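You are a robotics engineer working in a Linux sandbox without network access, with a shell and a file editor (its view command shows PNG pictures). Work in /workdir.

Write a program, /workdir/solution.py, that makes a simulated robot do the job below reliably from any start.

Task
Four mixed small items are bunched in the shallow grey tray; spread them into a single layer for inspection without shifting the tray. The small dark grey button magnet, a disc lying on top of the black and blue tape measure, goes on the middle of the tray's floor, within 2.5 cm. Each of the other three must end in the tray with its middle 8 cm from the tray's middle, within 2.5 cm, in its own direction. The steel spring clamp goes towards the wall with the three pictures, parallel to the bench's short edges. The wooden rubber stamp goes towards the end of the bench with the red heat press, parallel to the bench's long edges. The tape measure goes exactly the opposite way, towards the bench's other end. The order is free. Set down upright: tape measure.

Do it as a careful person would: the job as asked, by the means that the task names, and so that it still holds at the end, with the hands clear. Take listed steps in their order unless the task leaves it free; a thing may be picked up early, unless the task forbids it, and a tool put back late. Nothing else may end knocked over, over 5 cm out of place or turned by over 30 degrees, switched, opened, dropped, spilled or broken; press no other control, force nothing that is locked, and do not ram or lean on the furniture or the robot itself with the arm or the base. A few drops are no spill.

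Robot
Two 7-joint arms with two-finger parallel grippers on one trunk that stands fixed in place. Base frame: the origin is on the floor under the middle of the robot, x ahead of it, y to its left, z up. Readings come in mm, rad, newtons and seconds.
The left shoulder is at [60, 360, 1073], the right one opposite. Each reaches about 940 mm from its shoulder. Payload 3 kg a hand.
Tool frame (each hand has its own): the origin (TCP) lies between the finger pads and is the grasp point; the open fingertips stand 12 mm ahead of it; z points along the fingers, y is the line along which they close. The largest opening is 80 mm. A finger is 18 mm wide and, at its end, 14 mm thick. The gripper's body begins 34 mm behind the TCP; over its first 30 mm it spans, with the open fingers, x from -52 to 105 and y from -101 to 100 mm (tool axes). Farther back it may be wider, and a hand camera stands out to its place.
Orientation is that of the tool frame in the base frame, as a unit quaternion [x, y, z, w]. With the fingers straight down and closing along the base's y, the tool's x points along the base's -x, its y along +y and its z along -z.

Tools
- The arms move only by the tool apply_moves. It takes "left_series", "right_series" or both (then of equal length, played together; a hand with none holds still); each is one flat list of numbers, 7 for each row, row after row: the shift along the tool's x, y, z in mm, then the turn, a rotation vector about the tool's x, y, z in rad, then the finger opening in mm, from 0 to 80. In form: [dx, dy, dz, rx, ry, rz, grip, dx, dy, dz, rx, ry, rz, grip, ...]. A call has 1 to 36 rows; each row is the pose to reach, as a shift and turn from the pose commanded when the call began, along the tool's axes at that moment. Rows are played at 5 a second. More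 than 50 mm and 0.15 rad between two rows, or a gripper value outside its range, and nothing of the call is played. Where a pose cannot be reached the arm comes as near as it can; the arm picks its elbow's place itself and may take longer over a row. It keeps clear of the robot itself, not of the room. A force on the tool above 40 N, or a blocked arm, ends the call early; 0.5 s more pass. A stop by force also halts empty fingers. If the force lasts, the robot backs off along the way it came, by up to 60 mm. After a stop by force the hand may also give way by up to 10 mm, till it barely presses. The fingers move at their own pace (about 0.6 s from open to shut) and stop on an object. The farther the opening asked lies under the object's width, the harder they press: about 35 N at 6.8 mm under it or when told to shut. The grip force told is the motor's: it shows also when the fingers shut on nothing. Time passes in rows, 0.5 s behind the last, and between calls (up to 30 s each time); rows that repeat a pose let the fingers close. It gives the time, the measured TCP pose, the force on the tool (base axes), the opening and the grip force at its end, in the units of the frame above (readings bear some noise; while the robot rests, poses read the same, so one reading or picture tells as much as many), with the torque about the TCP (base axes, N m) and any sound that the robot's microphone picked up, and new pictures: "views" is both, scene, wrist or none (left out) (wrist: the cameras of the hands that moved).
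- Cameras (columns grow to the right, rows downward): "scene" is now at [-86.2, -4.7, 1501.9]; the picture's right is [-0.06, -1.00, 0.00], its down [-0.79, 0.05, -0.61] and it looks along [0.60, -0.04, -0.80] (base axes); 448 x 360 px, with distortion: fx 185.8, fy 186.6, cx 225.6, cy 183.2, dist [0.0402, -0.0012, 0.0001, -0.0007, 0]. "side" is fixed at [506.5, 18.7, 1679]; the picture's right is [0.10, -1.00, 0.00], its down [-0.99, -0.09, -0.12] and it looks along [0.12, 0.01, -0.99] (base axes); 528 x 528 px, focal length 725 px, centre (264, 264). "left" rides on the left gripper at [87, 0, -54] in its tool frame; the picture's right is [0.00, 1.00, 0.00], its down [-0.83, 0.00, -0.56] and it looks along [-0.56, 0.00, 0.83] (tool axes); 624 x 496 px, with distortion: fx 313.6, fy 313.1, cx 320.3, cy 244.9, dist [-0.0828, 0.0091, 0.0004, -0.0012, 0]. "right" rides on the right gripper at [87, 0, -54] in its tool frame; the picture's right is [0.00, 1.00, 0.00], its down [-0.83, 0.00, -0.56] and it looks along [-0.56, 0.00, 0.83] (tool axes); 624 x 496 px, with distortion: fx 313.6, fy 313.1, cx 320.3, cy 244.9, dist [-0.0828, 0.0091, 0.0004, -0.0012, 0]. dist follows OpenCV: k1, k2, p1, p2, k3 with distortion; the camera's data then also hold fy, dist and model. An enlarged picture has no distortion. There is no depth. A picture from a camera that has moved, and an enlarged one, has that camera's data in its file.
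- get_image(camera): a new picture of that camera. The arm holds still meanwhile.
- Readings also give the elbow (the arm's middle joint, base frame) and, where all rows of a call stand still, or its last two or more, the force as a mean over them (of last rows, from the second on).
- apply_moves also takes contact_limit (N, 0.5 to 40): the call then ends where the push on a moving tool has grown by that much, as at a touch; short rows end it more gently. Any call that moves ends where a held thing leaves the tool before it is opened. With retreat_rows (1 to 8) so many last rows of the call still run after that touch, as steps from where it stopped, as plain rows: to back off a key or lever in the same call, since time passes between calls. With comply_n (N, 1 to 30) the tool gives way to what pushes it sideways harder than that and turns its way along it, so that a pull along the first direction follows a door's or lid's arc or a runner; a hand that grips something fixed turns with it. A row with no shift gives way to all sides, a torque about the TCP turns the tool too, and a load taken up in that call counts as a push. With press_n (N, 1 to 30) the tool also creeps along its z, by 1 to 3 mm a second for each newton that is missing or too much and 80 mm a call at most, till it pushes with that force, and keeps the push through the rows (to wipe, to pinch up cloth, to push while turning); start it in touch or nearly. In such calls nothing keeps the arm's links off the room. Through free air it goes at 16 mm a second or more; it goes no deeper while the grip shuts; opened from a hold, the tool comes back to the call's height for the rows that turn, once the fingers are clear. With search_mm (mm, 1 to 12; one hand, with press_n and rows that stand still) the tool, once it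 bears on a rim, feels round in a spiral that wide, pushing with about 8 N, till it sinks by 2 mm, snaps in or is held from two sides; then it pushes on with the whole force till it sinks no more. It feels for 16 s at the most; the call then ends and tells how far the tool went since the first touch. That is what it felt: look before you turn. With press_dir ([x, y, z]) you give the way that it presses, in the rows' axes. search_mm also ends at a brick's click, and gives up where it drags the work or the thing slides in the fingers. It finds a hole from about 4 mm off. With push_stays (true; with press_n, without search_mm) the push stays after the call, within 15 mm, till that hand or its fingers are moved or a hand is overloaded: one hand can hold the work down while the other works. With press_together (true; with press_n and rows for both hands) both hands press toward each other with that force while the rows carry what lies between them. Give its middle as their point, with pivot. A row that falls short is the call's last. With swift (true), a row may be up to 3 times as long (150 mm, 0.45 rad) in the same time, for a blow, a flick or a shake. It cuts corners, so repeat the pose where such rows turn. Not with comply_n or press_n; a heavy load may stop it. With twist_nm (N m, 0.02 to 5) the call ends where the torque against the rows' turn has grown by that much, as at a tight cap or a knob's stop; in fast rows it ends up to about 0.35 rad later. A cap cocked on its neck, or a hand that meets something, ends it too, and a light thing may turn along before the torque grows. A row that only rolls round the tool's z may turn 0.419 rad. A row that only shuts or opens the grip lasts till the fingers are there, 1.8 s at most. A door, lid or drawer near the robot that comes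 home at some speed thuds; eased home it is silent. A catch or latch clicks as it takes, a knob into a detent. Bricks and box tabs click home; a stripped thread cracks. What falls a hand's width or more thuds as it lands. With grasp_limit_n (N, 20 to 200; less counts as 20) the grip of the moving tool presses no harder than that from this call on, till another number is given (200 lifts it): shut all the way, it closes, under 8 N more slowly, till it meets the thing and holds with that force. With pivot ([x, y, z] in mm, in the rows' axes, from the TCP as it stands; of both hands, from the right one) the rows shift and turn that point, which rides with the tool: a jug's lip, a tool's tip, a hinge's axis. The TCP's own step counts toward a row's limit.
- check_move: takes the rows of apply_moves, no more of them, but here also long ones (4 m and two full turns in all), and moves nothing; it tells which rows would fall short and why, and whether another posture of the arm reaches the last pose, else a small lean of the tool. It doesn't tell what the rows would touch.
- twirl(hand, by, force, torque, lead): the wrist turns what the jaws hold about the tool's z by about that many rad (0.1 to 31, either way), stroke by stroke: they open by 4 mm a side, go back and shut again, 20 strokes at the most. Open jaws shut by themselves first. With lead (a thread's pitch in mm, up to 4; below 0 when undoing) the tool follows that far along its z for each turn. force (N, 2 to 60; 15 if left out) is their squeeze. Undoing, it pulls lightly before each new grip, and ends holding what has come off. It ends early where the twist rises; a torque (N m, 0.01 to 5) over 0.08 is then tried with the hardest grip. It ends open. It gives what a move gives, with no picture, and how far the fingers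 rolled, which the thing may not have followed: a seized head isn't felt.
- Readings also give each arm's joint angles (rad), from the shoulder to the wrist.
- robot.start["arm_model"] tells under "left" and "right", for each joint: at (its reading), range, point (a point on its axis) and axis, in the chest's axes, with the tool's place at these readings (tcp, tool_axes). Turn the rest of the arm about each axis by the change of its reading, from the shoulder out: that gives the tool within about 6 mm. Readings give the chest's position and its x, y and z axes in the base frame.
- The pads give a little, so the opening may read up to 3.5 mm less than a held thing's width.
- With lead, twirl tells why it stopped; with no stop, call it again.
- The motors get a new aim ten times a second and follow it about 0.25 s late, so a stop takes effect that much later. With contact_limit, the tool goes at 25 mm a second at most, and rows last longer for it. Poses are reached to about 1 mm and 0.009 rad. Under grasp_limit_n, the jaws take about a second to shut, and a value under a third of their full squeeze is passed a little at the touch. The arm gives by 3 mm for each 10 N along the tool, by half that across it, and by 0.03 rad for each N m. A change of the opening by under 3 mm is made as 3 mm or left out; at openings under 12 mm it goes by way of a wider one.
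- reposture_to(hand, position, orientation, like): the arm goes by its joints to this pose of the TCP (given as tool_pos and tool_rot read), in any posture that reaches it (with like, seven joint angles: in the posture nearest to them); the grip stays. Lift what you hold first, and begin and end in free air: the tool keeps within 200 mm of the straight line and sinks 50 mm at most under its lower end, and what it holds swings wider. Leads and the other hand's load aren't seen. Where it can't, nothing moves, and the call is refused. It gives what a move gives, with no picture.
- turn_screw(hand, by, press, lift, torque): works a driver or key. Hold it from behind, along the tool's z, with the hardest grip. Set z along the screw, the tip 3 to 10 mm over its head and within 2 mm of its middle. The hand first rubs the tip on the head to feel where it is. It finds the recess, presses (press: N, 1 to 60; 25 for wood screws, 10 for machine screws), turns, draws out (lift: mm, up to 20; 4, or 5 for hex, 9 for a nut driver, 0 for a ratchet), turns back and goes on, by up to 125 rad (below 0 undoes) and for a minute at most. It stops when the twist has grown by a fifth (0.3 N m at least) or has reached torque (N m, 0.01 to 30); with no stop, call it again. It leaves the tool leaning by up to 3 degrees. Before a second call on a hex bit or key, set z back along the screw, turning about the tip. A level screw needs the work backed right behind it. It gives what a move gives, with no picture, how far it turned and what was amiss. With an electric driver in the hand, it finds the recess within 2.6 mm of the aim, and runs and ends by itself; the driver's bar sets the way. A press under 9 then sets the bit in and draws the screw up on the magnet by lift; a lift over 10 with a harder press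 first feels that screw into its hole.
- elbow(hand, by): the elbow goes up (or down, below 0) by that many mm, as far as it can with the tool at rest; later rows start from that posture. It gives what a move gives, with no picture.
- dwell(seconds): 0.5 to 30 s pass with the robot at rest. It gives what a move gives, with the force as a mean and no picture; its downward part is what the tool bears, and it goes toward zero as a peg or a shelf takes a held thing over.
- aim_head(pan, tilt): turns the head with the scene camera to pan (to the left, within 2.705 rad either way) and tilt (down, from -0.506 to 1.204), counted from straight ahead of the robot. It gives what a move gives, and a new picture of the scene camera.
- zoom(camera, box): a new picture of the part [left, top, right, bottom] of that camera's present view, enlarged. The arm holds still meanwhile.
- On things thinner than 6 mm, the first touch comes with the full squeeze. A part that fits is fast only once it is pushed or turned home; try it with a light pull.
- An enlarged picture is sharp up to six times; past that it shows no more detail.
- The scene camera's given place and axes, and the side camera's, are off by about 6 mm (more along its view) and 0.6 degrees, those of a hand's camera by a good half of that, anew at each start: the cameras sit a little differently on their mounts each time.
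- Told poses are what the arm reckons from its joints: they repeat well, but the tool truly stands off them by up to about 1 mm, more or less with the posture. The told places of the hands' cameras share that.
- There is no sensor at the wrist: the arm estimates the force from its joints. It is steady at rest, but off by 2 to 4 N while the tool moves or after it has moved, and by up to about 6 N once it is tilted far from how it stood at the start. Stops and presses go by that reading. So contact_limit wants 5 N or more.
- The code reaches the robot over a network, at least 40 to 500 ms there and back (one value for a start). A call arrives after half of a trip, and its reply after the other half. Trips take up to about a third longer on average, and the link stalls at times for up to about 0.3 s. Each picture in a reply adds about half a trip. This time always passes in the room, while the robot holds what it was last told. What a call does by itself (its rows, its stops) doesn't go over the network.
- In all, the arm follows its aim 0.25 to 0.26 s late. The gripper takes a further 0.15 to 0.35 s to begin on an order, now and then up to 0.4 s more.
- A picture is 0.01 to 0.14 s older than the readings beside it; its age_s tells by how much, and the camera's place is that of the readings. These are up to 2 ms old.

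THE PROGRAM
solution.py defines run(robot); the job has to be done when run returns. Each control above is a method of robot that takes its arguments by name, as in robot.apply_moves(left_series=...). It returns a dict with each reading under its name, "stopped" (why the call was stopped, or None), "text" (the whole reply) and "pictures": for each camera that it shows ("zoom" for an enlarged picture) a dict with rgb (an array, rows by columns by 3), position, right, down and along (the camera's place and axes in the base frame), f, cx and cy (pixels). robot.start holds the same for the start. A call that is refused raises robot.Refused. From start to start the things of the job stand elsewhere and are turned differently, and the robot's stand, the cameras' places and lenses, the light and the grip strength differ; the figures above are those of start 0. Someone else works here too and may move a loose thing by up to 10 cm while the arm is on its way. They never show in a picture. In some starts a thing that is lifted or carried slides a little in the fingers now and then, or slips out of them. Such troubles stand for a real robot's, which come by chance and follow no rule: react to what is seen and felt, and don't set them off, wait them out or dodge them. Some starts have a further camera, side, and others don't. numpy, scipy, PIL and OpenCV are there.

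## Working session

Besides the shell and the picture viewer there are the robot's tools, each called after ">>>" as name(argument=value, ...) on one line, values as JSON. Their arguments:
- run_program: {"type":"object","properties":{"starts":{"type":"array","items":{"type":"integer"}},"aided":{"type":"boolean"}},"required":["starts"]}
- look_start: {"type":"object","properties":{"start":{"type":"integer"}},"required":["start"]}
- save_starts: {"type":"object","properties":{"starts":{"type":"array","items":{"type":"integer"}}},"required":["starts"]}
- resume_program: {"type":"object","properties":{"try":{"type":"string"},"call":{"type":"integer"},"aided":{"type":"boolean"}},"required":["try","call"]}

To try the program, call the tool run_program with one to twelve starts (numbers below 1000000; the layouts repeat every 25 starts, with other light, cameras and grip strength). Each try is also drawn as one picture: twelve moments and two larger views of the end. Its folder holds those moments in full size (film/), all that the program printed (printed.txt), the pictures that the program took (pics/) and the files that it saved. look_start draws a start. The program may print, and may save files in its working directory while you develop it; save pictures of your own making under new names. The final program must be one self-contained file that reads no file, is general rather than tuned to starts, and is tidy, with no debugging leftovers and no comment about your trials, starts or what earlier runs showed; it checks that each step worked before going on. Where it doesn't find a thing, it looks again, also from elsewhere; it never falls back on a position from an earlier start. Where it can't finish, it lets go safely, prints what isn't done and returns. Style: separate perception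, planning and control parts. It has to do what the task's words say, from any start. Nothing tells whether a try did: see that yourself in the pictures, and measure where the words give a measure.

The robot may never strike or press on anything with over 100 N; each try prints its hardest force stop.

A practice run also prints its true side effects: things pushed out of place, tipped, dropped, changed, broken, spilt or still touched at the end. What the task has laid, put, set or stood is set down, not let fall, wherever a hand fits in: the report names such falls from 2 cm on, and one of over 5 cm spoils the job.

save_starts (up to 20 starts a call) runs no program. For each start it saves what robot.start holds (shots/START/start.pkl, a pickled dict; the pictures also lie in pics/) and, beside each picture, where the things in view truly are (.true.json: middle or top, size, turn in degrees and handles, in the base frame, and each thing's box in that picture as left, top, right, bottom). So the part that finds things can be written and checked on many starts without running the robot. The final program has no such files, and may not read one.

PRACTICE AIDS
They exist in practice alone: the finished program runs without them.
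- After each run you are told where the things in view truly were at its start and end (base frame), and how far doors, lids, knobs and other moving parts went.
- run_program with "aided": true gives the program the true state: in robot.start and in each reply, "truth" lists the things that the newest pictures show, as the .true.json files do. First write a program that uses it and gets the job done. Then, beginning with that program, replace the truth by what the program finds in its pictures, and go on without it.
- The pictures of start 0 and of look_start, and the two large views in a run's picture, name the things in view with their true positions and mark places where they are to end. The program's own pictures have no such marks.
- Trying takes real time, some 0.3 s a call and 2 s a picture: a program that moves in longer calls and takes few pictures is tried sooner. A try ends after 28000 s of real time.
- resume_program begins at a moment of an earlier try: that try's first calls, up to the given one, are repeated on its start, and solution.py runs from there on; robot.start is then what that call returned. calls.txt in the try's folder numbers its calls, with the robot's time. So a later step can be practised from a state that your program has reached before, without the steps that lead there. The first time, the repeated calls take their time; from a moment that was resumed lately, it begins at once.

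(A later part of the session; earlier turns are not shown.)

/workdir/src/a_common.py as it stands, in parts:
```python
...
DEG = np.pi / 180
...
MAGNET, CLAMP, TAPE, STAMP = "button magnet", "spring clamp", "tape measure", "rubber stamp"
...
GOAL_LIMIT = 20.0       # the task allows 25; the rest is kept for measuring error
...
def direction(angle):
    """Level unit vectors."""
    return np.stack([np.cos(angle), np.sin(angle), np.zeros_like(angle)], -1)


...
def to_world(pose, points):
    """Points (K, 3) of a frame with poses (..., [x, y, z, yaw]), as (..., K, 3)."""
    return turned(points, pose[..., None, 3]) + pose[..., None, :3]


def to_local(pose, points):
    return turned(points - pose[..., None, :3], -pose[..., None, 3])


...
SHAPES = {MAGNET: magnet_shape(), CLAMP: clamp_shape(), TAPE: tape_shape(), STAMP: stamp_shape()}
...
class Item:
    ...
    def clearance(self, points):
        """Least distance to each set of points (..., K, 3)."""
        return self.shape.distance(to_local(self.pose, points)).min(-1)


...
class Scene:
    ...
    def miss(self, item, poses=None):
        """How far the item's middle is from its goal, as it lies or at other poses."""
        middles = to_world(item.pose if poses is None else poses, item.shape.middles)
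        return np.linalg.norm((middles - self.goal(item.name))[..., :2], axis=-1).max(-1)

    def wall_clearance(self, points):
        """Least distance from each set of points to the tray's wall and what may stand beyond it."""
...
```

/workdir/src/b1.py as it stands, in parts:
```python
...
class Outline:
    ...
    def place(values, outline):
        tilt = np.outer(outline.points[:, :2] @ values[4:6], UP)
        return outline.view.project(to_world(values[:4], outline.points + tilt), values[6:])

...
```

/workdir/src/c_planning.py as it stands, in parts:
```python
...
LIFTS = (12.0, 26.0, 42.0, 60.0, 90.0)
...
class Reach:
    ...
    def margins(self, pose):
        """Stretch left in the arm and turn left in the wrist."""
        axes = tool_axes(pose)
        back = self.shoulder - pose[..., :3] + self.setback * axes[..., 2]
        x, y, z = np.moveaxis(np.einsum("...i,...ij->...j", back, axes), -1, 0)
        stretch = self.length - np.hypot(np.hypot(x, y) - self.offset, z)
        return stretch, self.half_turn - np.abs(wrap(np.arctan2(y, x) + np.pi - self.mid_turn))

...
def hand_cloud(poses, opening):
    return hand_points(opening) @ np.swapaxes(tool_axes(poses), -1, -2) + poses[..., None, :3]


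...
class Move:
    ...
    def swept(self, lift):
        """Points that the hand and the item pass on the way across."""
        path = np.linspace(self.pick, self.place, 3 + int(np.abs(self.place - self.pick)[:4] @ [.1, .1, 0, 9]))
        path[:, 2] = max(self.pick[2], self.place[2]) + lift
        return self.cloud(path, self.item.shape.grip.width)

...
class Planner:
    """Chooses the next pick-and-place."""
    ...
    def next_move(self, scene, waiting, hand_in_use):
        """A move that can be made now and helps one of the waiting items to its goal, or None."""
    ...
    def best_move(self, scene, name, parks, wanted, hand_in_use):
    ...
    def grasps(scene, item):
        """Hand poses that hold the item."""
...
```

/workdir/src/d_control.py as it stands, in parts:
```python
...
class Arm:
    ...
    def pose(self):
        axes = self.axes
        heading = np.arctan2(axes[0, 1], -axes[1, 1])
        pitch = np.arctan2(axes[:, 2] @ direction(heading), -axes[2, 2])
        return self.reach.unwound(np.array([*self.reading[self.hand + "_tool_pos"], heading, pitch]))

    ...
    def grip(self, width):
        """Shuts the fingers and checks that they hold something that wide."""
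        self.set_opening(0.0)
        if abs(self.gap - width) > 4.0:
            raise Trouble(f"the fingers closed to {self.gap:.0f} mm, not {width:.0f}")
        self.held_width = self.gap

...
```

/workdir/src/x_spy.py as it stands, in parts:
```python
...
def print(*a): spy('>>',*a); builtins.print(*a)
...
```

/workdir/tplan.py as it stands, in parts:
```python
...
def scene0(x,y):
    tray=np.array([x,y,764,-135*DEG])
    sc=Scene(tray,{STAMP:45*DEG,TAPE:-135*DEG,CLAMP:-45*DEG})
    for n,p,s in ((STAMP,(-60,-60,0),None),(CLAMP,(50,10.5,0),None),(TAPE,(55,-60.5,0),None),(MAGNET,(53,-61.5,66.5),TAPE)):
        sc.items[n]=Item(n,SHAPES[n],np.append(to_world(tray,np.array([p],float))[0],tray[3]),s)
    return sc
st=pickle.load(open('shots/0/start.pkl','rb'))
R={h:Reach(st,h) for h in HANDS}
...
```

```bash
cd /workdir && nproc && cat > tmc.py <<'E'
import sys,copy
from multiprocessing import Pool
exec(open('tplan.py').read().split("if __name__")[0])
import json
TR=sorted({tuple(next(t for t in json.load(open(f))['things'] if t['name'].startswith('tray') and 'top' in t)['top'][:2]) for f in glob.glob('shots/*/pics/*scene*.true.json')}) if 0 else None
TR=[(705,45),(785,-35),(659,-48),(689,53),(706,-71),(675,75),(777,70),(798,-48),(608,-97),(638,40),(672,7),(805,-56),(787,-108)]
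def apply(sc,m):
    it=m.item
    new=np.append(to_world(m.place[:4],to_local(m.pick[:4],it.pose[None,:3]))[0],it.pose[3]+m.place[3]-m.pick[3])
    sc.items[it.name]=Item(it.name,it.shape,new)
def trial(seed):
    rng=np.random.default_rng(seed); sc=scene0(*TR[seed%len(TR)]); P=Planner(R); hand=None
    name=[CLAMP,MAGNET,CLAMP,TAPE,STAMP][seed%5] if len(sys.argv)<4 else {'c':CLAMP,'m':MAGNET,'t':TAPE,'s':STAMP}[sys.argv[3]]
    when=rng.integers(0,6); info=None
    for k in range(16):
        waiting=[n for n,i in sc.items.items() if sc.miss(i)>GOAL_LIMIT or i.support]
        if info is None and (k>=when or not waiting) and not(name==TAPE and sc.items[MAGNET].support):
            it=sc.items[name]
            for _ in range(500):
                p=it.pose.copy(); p[:3]+=rng.uniform(30,100)*direction(rng.uniform(0,2*np.pi)); p[2]=sc.tray[2]; p[3]+=rng.uniform(-60,60)*DEG
                s=to_world(p,it.shape.sole)
                w=sc.wall_clearance(s)
                if w>6 and all(o.clearance(s)>3 for o in sc.items.values() if o is not it): break
            else: return None
            sc.items[name]=Item(name,it.shape,p); info=(name,np.round(to_local(sc.tray,p[None,:3])[0,:2]),round((p[3]-sc.tray[3])/DEG)%360,round(float(w)),k)
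            continue
        if not waiting: return (seed,'ok',k,info)
        m=P.next_move(sc,waiting,hand)
        if m is None: return (seed,'STUCK',k,info,waiting,sc.tray[:2])
        hand=m.hand; apply(sc,m)
    return (seed,'LOOP',k,info)
if __name__=='__main__':
    with Pool() as p: res=[r for r in p.map(trial,range(int(sys.argv[1]),int(sys.argv[2])),chunksize=1) if r]
    for r in res:
        if r[1]!='ok': print(r)
    print(len(res),sum(r[1]!='ok' for r in res),np.bincount([r[2] for r in res if r[1]=='ok']))
E
time OMP_NUM_THREADS=1 OPENBLAS_NUM_THREADS=1 python3 tmc.py 0 100
```

```text
2
(0, 'STUCK', 7, ('spring clamp', array([76., 83.]), 179, 8, 5), ['spring clamp'], array([705.,  45.]))
(7, 'STUCK', 9, ('spring clamp', array([-23.,  34.]), 301, 33, 5), ['button magnet'], array([798., -48.]))
(20, 'STUCK', 6, ('spring clamp', array([-56.,  78.]), 333, 9, 5), ['spring clamp', 'button magnet'], array([798., -48.]))
(22, 'STUCK', 7, ('spring clamp', array([-56.,  84.]), 194, 11, 4), ['spring clamp'], array([638.,  40.]))
(32, 'STUCK', 7, ('spring clamp', array([20., 51.]), 8, 35, 5), ['spring clamp'], array([777.,  70.]))
(33, 'STUCK', 7, ('tape measure', array([ 73., -71.]), 31, 12, 5), ['button magnet'], array([798., -48.]))
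(37, 'STUCK', 4, ('spring clamp', array([-22.,  37.]), 24, 38, 0), ['spring clamp'], array([805., -56.]))
(40, 'STUCK', 7, ('spring clamp', array([27., 85.]), 357, 8, 3), ['spring clamp'], array([785., -35.]))
(45, 'STUCK', 7, ('spring clamp', array([-33.,  77.]), 3, 12, 5), ['spring clamp'], array([777.,  70.]))
(46, 'STUCK', 6, ('button magnet', array([-109.,  -71.]), 317, 24, 3), ['button magnet'], array([798., -48.]))
(59, 'STUCK', 7, ('rubber stamp', array([-30.,  28.]), 313, 52, 4), ['button magnet'], array([798., -48.]))
(72, 'STUCK', 6, ('spring clamp', array([-10.,  47.]), 24, 28, 5), ['spring clamp', 'button magnet'], array([798., -48.]))
(76, 'STUCK', 8, ('button magnet', array([51., 93.]), 339, 11, 3), ['button magnet'], array([805., -56.]))
(85, 'STUCK', 8, ('spring clamp', array([40., 23.]), 327, 51, 4), ['button magnet'], array([798., -48.]))
(89, 'STUCK', 7, ('rubber stamp', array([-93.,  66.]), 33, 15, 5), ['rubber stamp'], array([805., -56.]))
(98, 'STUCK', 6, ('tape measure', array([ 22., -36.]), 330, 47, 2), ['button magnet'], array([798., -48.]))
100 16 [ 0  0  0  0  0  6 10 31 30  6  0  1]
real	6m1.439s
user	9m17.885s
sys	2m21.058s
```

```bash
cd /workdir && cat > tmc2.py <<'E'
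import sys
sys.argv=sys.argv[:1]+['0','0']+([sys.argv[2]] if len(sys.argv)>2 else [])+[] if 0 else sys.argv
seeds=eval(sys.argv[1]); sys.argv=[sys.argv[0]]
exec(open('tmc.py').read().split("if __name__")[0].replace("if m is None: return (seed,'STUCK',k,info,waiting,sc.tray[:2])","if m is None: return sc,waiting,info"))
def one(seed):
    r=trial(seed)
    if isinstance(r[0],int): return 'seed %d ok'%seed
    sc,waiting,info=r; P=Planner(R); out=['seed %d %s tray %s'%(seed,info,sc.tray[:2])]
    pickle.dump((sc.tray,{n:(i.pose,i.support) for n,i in sc.items.items()}),open('v/stuck%d.pkl'%seed,'wb'))
    out.append('   '+str({n[-6:]:(np.round(to_local(sc.tray,i.pose[None,:3])[0,:2]).tolist(),round((i.pose[3]-sc.tray[3])/DEG)%360) for n,i in sc.items.items()}))
    for n in sc.items:
        it=sc.items[n]; picks=P.grasps(sc,it); cl=hand_cloud(picks,it.shape.grip.opening)
        w=sc.wall_clearance(cl); st=np.max([np.where(r.margins(picks)[1]>3*DEG,r.margins(picks)[0],-99) for r in R.values()],0)
        m=P.best_move(sc,n,False,(),None); m2=P.best_move(sc,n,True,(),None)
        out.append('   %s%s wallok %d reachok %d both %d bestwall %.0f beststretch %.0f goal %s park %s'%('*' if n in waiting else ' ',n,(w>2).sum(),(st>6).sum(),((w>2)&(st>6)).sum(),w.max(),st.max(),m and m.blockers,m2 and m2.blockers))
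    return '\n'.join(out)
with Pool() as p:
    for s in p.map(one,seeds,chunksize=1): print(s)
E
time OMP_NUM_THREADS=1 OPENBLAS_NUM_THREADS=1 python3 tmc2.py "[0,7,20,22,32,33,37,40,45,46,59,72,76,85,89,98]"
```

```text
Traceback (most recent call last):
  File "/workdir/tmc2.py", line 4, in <module>
    exec(open('tmc.py').read().split("if __name__")[0].replace("if m is None: return (seed,'STUCK',k,info,waiting,sc.tray[:2])","if m is None: return sc,waiting,info"))
    ~~~~^^^^^^^^^^^^^^^^^^^^^^^^^^^^^^^^^^^^^^^^^^^^^^^^^^^^^^^^^^^^^^^^^^^^^^^^^^^^^^^^^^^^^^^^^^^^^^^^^^^^^^^^^^^^^^^^^^^^^^^^^^^^^^^^^^^^^^^^^^^^^^^^^^^^^^^^^^^^^^^^
  File "<string>", line 3
    exec(open('tplan.py').read().split("
                                       ^
SyntaxError: unterminated string literal (detected at line 3)

real	0m0.052s
user	0m0.029s
sys	0m0.016s
```

```bash
cd /workdir && sed -i 's/open(.tmc.py.).read().split("if __name__")\[0\]/open("tmc.py").read().rsplit("if __name__",1)[0]/' tmc2.py && time OMP_NUM_THREADS=1 OPENBLAS_NUM_THREADS=1 python3 tmc2.py "[0,7,20,22,32,33,37,40,45,46,59,72,76,85,89,98]"
```

```text
seed 0 ('spring clamp', array([76., 83.]), 179, 8, 5) tray [705.  45.]
   {' stamp': ([-80.0, 0.0], 0), ' clamp': ([76.0, 83.0], 179), 'easure': ([80.0, -0.0], 270), 'magnet': ([-0.0, 0.0], 330)}
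    rubber stamp wallok 216 reachok 157 both 157 bestwall 57 beststretch 147 goal () park ()
   *spring clamp wallok 0 reachok 31 both 0 bestwall -4 beststretch 153 goal None park None
    tape measure wallok 18 reachok 18 both 18 bestwall 26 beststretch 199 goal () park ()
    button magnet wallok 120 reachok 120 both 120 bestwall 43 beststretch 116 goal () park ()
seed 7 ('spring clamp', array([-23.,  34.]), 301, 33, 5) tray [798. -48.]
   {' stamp': ([-80.0, 0.0], 0), ' clamp': ([4.0, 78.0], 331), 'easure': ([80.0, -0.0], 0), 'magnet': ([-75.0, -75.0], 330)}
    rubber stamp wallok 216 reachok 12 both 12 bestwall 57 beststretch 29 goal () park ()
    spring clamp wallok 0 reachok 12 both 0 bestwall 1 beststretch 58 goal None park None
    tape measure wallok 18 reachok 8 both 8 bestwall 49 beststretch 123 goal () park ()
   *button magnet wallok 117 reachok 44 both 41 bestwall 15 beststretch 37 goal None park ()
seed 20 ('spring clamp', array([-56.,  78.]), 333, 9, 5) tray [798. -48.]
   {' stamp': ([-82.0, -1.0], 0), ' clamp': ([-56.0, 78.0], 333), 'easure': ([80.0, -0.0], 0), 'magnet': ([-75.0, -75.0], 330)}
    rubber stamp wallok 216 reachok 12 both 12 bestwall 54 beststretch 29 goal () park ()
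   *spring clamp wallok 0 reachok 1 both 0 bestwall 1 beststretch 6 goal None park None
    tape measure wallok 18 reachok 8 both 8 bestwall 49 beststretch 123 goal () park ()
   *button magnet wallok 117 reachok 44 both 41 bestwall 15 beststretch 37 goal None park ()
seed 22 ('spring clamp', array([-56.,  84.]), 194, 11, 4) tray [638.  40.]
   {' stamp': ([-80.0, 0.0], 0), ' clamp': ([-56.0, 84.0], 194), 'easure': ([80.0, -0.0], 300), 'magnet': ([-0.0, -2.0], 15)}
    rubber stamp wallok 216 reachok 205 both 205 bestwall 57 beststretch 206 goal () park ()
   *spring clamp wallok 0 reachok 36 both 0 bestwall -5 beststretch 74 goal None park None
    tape measure wallok 18 reachok 18 both 18 bestwall 29 beststretch 247 goal () park ()
    button magnet wallok 120 reachok 120 both 120 bestwall 43 beststretch 175 goal () park ()
seed 32 ('spring clamp', array([20., 51.]), 8, 35, 5) tray [777.  70.]
   {' stamp': ([-80.0, 0.0], 0), ' clamp': ([20.0, 51.0], 8), 'easure': ([80.0, -0.0], 330), 'magnet': ([-0.0, 0.0], 30)}
    rubber stamp wallok 216 reachok 70 both 70 bestwall 57 beststretch 89 goal () park ()
   *spring clamp wallok 36 reachok 1 both 1 bestwall 17 beststretch 12 goal None park ('tape measure',)
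    tape measure wallok 18 reachok 14 both 14 bestwall 40 beststretch 138 goal () park ()
    button magnet wallok 120 reachok 96 both 96 bestwall 43 beststretch 61 goal () park ()
seed 33 ('tape measure', array([ 73., -71.]), 31, 12, 5) tray [798. -48.]
   {' stamp': ([-82.0, -1.0], 0), ' clamp': ([6.0, 76.0], 330), 'easure': ([80.0, -0.0], 31), 'magnet': ([-75.0, -75.0], 330)}
    rubber stamp wallok 216 reachok 12 both 12 bestwall 54 beststretch 29 goal () park ()
    spring clamp wallok 6 reachok 12 both 6 bestwall 3 beststretch 61 goal () park ()
    tape measure wallok 18 reachok 12 both 12 bestwall 40 beststretch 130 goal () park ()
   *button magnet wallok 117 reachok 44 both 41 bestwall 15 beststretch 37 goal None park ()
seed 37 ('spring clamp', array([-22.,  37.]), 24, 38, 0) tray [805. -56.]
   {' stamp': ([-80.0, -5.0], 345), ' clamp': ([-22.0, 37.0], 24), 'easure': ([80.0, -0.0], 0), 'magnet': ([3.0, -4.0], 345)}
    rubber stamp wallok 216 reachok 10 both 10 bestwall 57 beststretch 24 goal () park ()
   *spring clamp wallok 36 reachok 2 both 2 bestwall 17 beststretch 21 goal None park ('tape measure',)
    tape measure wallok 18 reachok 8 both 8 bestwall 49 beststretch 119 goal () park ()
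    button magnet wallok 120 reachok 36 both 36 bestwall 41 beststretch 34 goal () park ()
seed 40 ('spring clamp', array([27., 85.]), 357, 8, 3) tray [785. -35.]
   {' stamp': ([-82.0, -0.0], 0), ' clamp': ([27.0, 85.0], 357), 'easure': ([80.0, -0.0], 0), 'magnet': ([-0.0, 0.0], 300)}
    rubber stamp wallok 216 reachok 21 both 21 bestwall 54 beststretch 45 goal () park ()
   *spring clamp wallok 0 reachok 6 both 0 bestwall -6 beststretch 39 goal None park None
    tape measure wallok 18 reachok 15 both 15 bestwall 49 beststretch 131 goal () park ()
    button magnet wallok 120 reachok 66 both 66 bestwall 43 beststretch 40 goal () park ()
seed 45 ('spring clamp', array([-33.,  77.]), 3, 12, 5) tray [777.  70.]
   {' stamp': ([-80.0, 0.0], 0), ' clamp': ([-33.0, 77.0], 3), 'easure': ([80.0, -0.0], 330), 'magnet': ([-0.0, 0.0], 30)}
    rubber stamp wallok 216 reachok 70 both 70 bestwall 57 beststretch 89 goal () park ()
   *spring clamp wallok 0 reachok 0 both 0 bestwall -0 beststretch -30 goal None park None
    tape measure wallok 18 reachok 14 both 14 bestwall 40 beststretch 138 goal () park ()
    button magnet wallok 120 reachok 96 both 96 bestwall 43 beststretch 61 goal () park ()
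seed 46 ('button magnet', array([-109.,  -71.]), 317, 24, 3) tray [798. -48.]
   {' stamp': ([-82.0, -1.0], 0), ' clamp': ([6.0, 76.0], 330), 'easure': ([80.0, -0.0], 0), 'magnet': ([-109.0, -71.0], 317)}
    rubber stamp wallok 216 reachok 12 both 12 bestwall 54 beststretch 29 goal () park ()
    spring clamp wallok 6 reachok 12 both 6 bestwall 3 beststretch 61 goal () park ()
    tape measure wallok 18 reachok 8 both 8 bestwall 49 beststretch 123 goal () park ()
   *button magnet wallok 73 reachok 14 both 12 bestwall 9 beststretch 20 goal None park ()
seed 59 ('rubber stamp', array([-30.,  28.]), 313, 52, 4) tray [798. -48.]
   {' stamp': ([-80.0, 0.0], 313), ' clamp': ([6.0, 76.0], 330), 'easure': ([80.0, -0.0], 0), 'magnet': ([-75.0, -75.0], 330)}
    rubber stamp wallok 216 reachok 13 both 13 bestwall 55 beststretch 29 goal () park ()
    spring clamp wallok 6 reachok 12 both 6 bestwall 3 beststretch 61 goal () park ()
    tape measure wallok 18 reachok 8 both 8 bestwall 49 beststretch 123 goal () park ()
   *button magnet wallok 117 reachok 44 both 41 bestwall 15 beststretch 37 goal None park ()
seed 72 ('spring clamp', array([-10.,  47.]), 24, 28, 5) tray [798. -48.]
   {' stamp': ([-82.0, -1.0], 0), ' clamp': ([-10.0, 47.0], 24), 'easure': ([80.0, -0.0], 0), 'magnet': ([-75.0, -75.0], 330)}
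    rubber stamp wallok 216 reachok 12 both 12 bestwall 54 beststretch 29 goal () park ()
   *spring clamp wallok 36 reachok 2 both 2 bestwall 17 beststretch 30 goal None park ('tape measure',)
    tape measure wallok 18 reachok 8 both 8 bestwall 49 beststretch 123 goal () park ()
   *button magnet wallok 117 reachok 44 both 41 bestwall 15 beststretch 37 goal None park ()
seed 76 ('button magnet', array([51., 93.]), 339, 11, 3) tray [805. -56.]
   {' stamp': ([-82.0, -1.0], 0), ' clamp': ([4.0, 78.0], 330), 'easure': ([80.0, -0.0], 0), 'magnet': ([51.0, 93.0], 339)}
    rubber stamp wallok 216 reachok 9 both 9 bestwall 54 beststretch 20 goal () park ()
    spring clamp wallok 0 reachok 10 both 0 bestwall 1 beststretch 54 goal None park None
    tape measure wallok 18 reachok 8 both 8 bestwall 49 beststretch 119 goal () park ()
   *button magnet wallok 16 reachok 35 both 8 bestwall 9 beststretch 34 goal ('spring clamp',) park ('spring clamp',)
seed 85 ('spring clamp', array([40., 23.]), 327, 51, 4) tray [798. -48.]
   {' stamp': ([-82.0, -1.0], 0), ' clamp': ([6.0, 76.0], 327), 'easure': ([80.0, -0.0], 0), 'magnet': ([-75.0, -75.0], 330)}
    rubber stamp wallok 216 reachok 12 both 12 bestwall 54 beststretch 29 goal () park ()
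    spring clamp wallok 6 reachok 12 both 6 bestwall 3 beststretch 60 goal () park ()
    tape measure wallok 18 reachok 8 both 8 bestwall 49 beststretch 123 goal () park ()
   *button magnet wallok 117 reachok 44 both 41 bestwall 15 beststretch 37 goal None park ()
seed 89 ('rubber stamp', array([-93.,  66.]), 33, 15, 5) tray [805. -56.]
   {' stamp': ([-93.0, 66.0], 33), ' clamp': ([6.0, 76.0], 330), 'easure': ([80.0, -0.0], 0), 'magnet': ([2.0, 0.0], 330)}
   *rubber stamp wallok 216 reachok 0 both 0 bestwall 22 beststretch -18 goal None park None
    spring clamp wallok 6 reachok 12 both 6 bestwall 3 beststretch 57 goal () park ()
    tape measure wallok 18 reachok 8 both 8 bestwall 49 beststretch 119 goal () park ()
    button magnet wallok 120 reachok 34 both 34 bestwall 42 beststretch 33 goal () park ()
seed 98 ('tape measure', array([ 22., -36.]), 330, 47, 2) tray [798. -48.]
   {' stamp': ([-82.0, -1.0], 0), ' clamp': ([6.0, 76.0], 330), 'easure': ([80.0, -0.0], 330), 'magnet': ([-75.0, -75.0], 330)}
    rubber stamp wallok 216 reachok 12 both 12 bestwall 54 beststretch 29 goal () park ()
    spring clamp wallok 6 reachok 12 both 6 bestwall 3 beststretch 61 goal () park ()
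    tape measure wallok 18 reachok 14 both 14 bestwall 40 beststretch 170 goal () park ()
   *button magnet wallok 117 reachok 44 both 41 bestwall 15 beststretch 37 goal None park ()
real	1m21.199s
user	2m10.978s
sys	0m24.913s
```

```bash
cd /workdir && cat > tdbg.py <<'E'
import sys
exec(open('tplan.py').read().split("if __name__")[0])
def load(seed):
    tray,its=pickle.load(open('v/stuck%d.pkl'%seed,'rb'))
    return Scene(tray,{STAMP:45*DEG,TAPE:-135*DEG,CLAMP:-45*DEG},{n:Item(n,SHAPES[n],p,s) for n,(p,s) in its.items()})
if __name__=='__main__':
    np.set_printoptions(precision=1,suppress=True,linewidth=170)
    sc=load(85); P=Planner(R); old=P.with_lift
    def wl(scene,move,others):
        path=np.linspace(move.pick,move.place,8); st,tu=R[move.hand].margins(path)
        print(move.hand,move.pick/[1,1,1,DEG,DEG],move.place/[1,1,1,DEG,DEG],move.blockers,'%.2f'%move.cost,st.min().round(),(tu.min()/DEG).round(),[(round(float(scene.wall_clearance(move.swept(l)))),[round(float(o.clearance(move.swept(l)))) for o in others]) for l in LIFTS[3:]])
        return old(scene,move,others)
    P.with_lift=wl
    print(P.best_move(sc,MAGNET,False,(),None))
E
python3 tdbg.py | cut -c1-220 | head -12
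```

```text
None
```

```bash
cd /workdir && cp -r src src_v1 && grep -n "grip\b\|\.grip\|top_part\|levels\|\.ground\|\.covered" src/[a-e]*.py | grep -v "^src/c_" 
```

```text
src/a_common.py:147:    def __init__(self, parts, grip, middles=((0, 0, 0),)):
src/a_common.py:148:        self.parts, self.grip, self.middles = parts, grip, np.array(middles, float)
src/a_common.py:162:        self.ground = cells[:, :, 0]
src/a_common.py:163:        self.covered = solid[:, :, 0]
src/a_common.py:164:        self.levels = np.maximum(solid.sum(2) - 1, 0)
src/a_common.py:165:        self.top_part = np.take_along_axis(owner, self.levels[..., None], 2)[..., 0] - 1
src/a_common.py:166:        border = self.ground[self.covered & ~ndimage.binary_erosion(self.covered)]
src/a_common.py:167:        self.sole = np.vstack([border[::3], self.ground[::5, ::5][self.covered[::5, ::5]]]) + 2 * UP
src/a_common.py:182:    grip = Grip(((0, 0, 2),), 10, ANY_HEADING, tuple(np.array([-10, -5, 0, 5, 10]) * DEG), 16.6, 26, tip_gap=0)
src/a_common.py:183:    return Shape([("grey", np.vstack([ring(9, 0), ring(9, 5)]))], grip)
src/a_common.py:194:    grip = Grip(((-10, 0, 9), (-2, 0, 9)), 5, LENGTHWISE, PITCHES, 24.5, 37)
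src/a_common.py:196:    return Shape(parts, grip, middles=((0, 0, 0), (-1.3, -10.4, 0)))
src/d_control.py:118:    def grip(self, width):
src/d_control.py:142:        if move.item.shape.grip.tip_gap:
src/d_control.py:160:        self.grip(move.item.shape.grip.width)
src/e_job.py:141:        arm.opening = move.item.shape.grip.opening
src/e_job.py:160:        if move.item.shape.grip.headings == ANY_HEADING:
```

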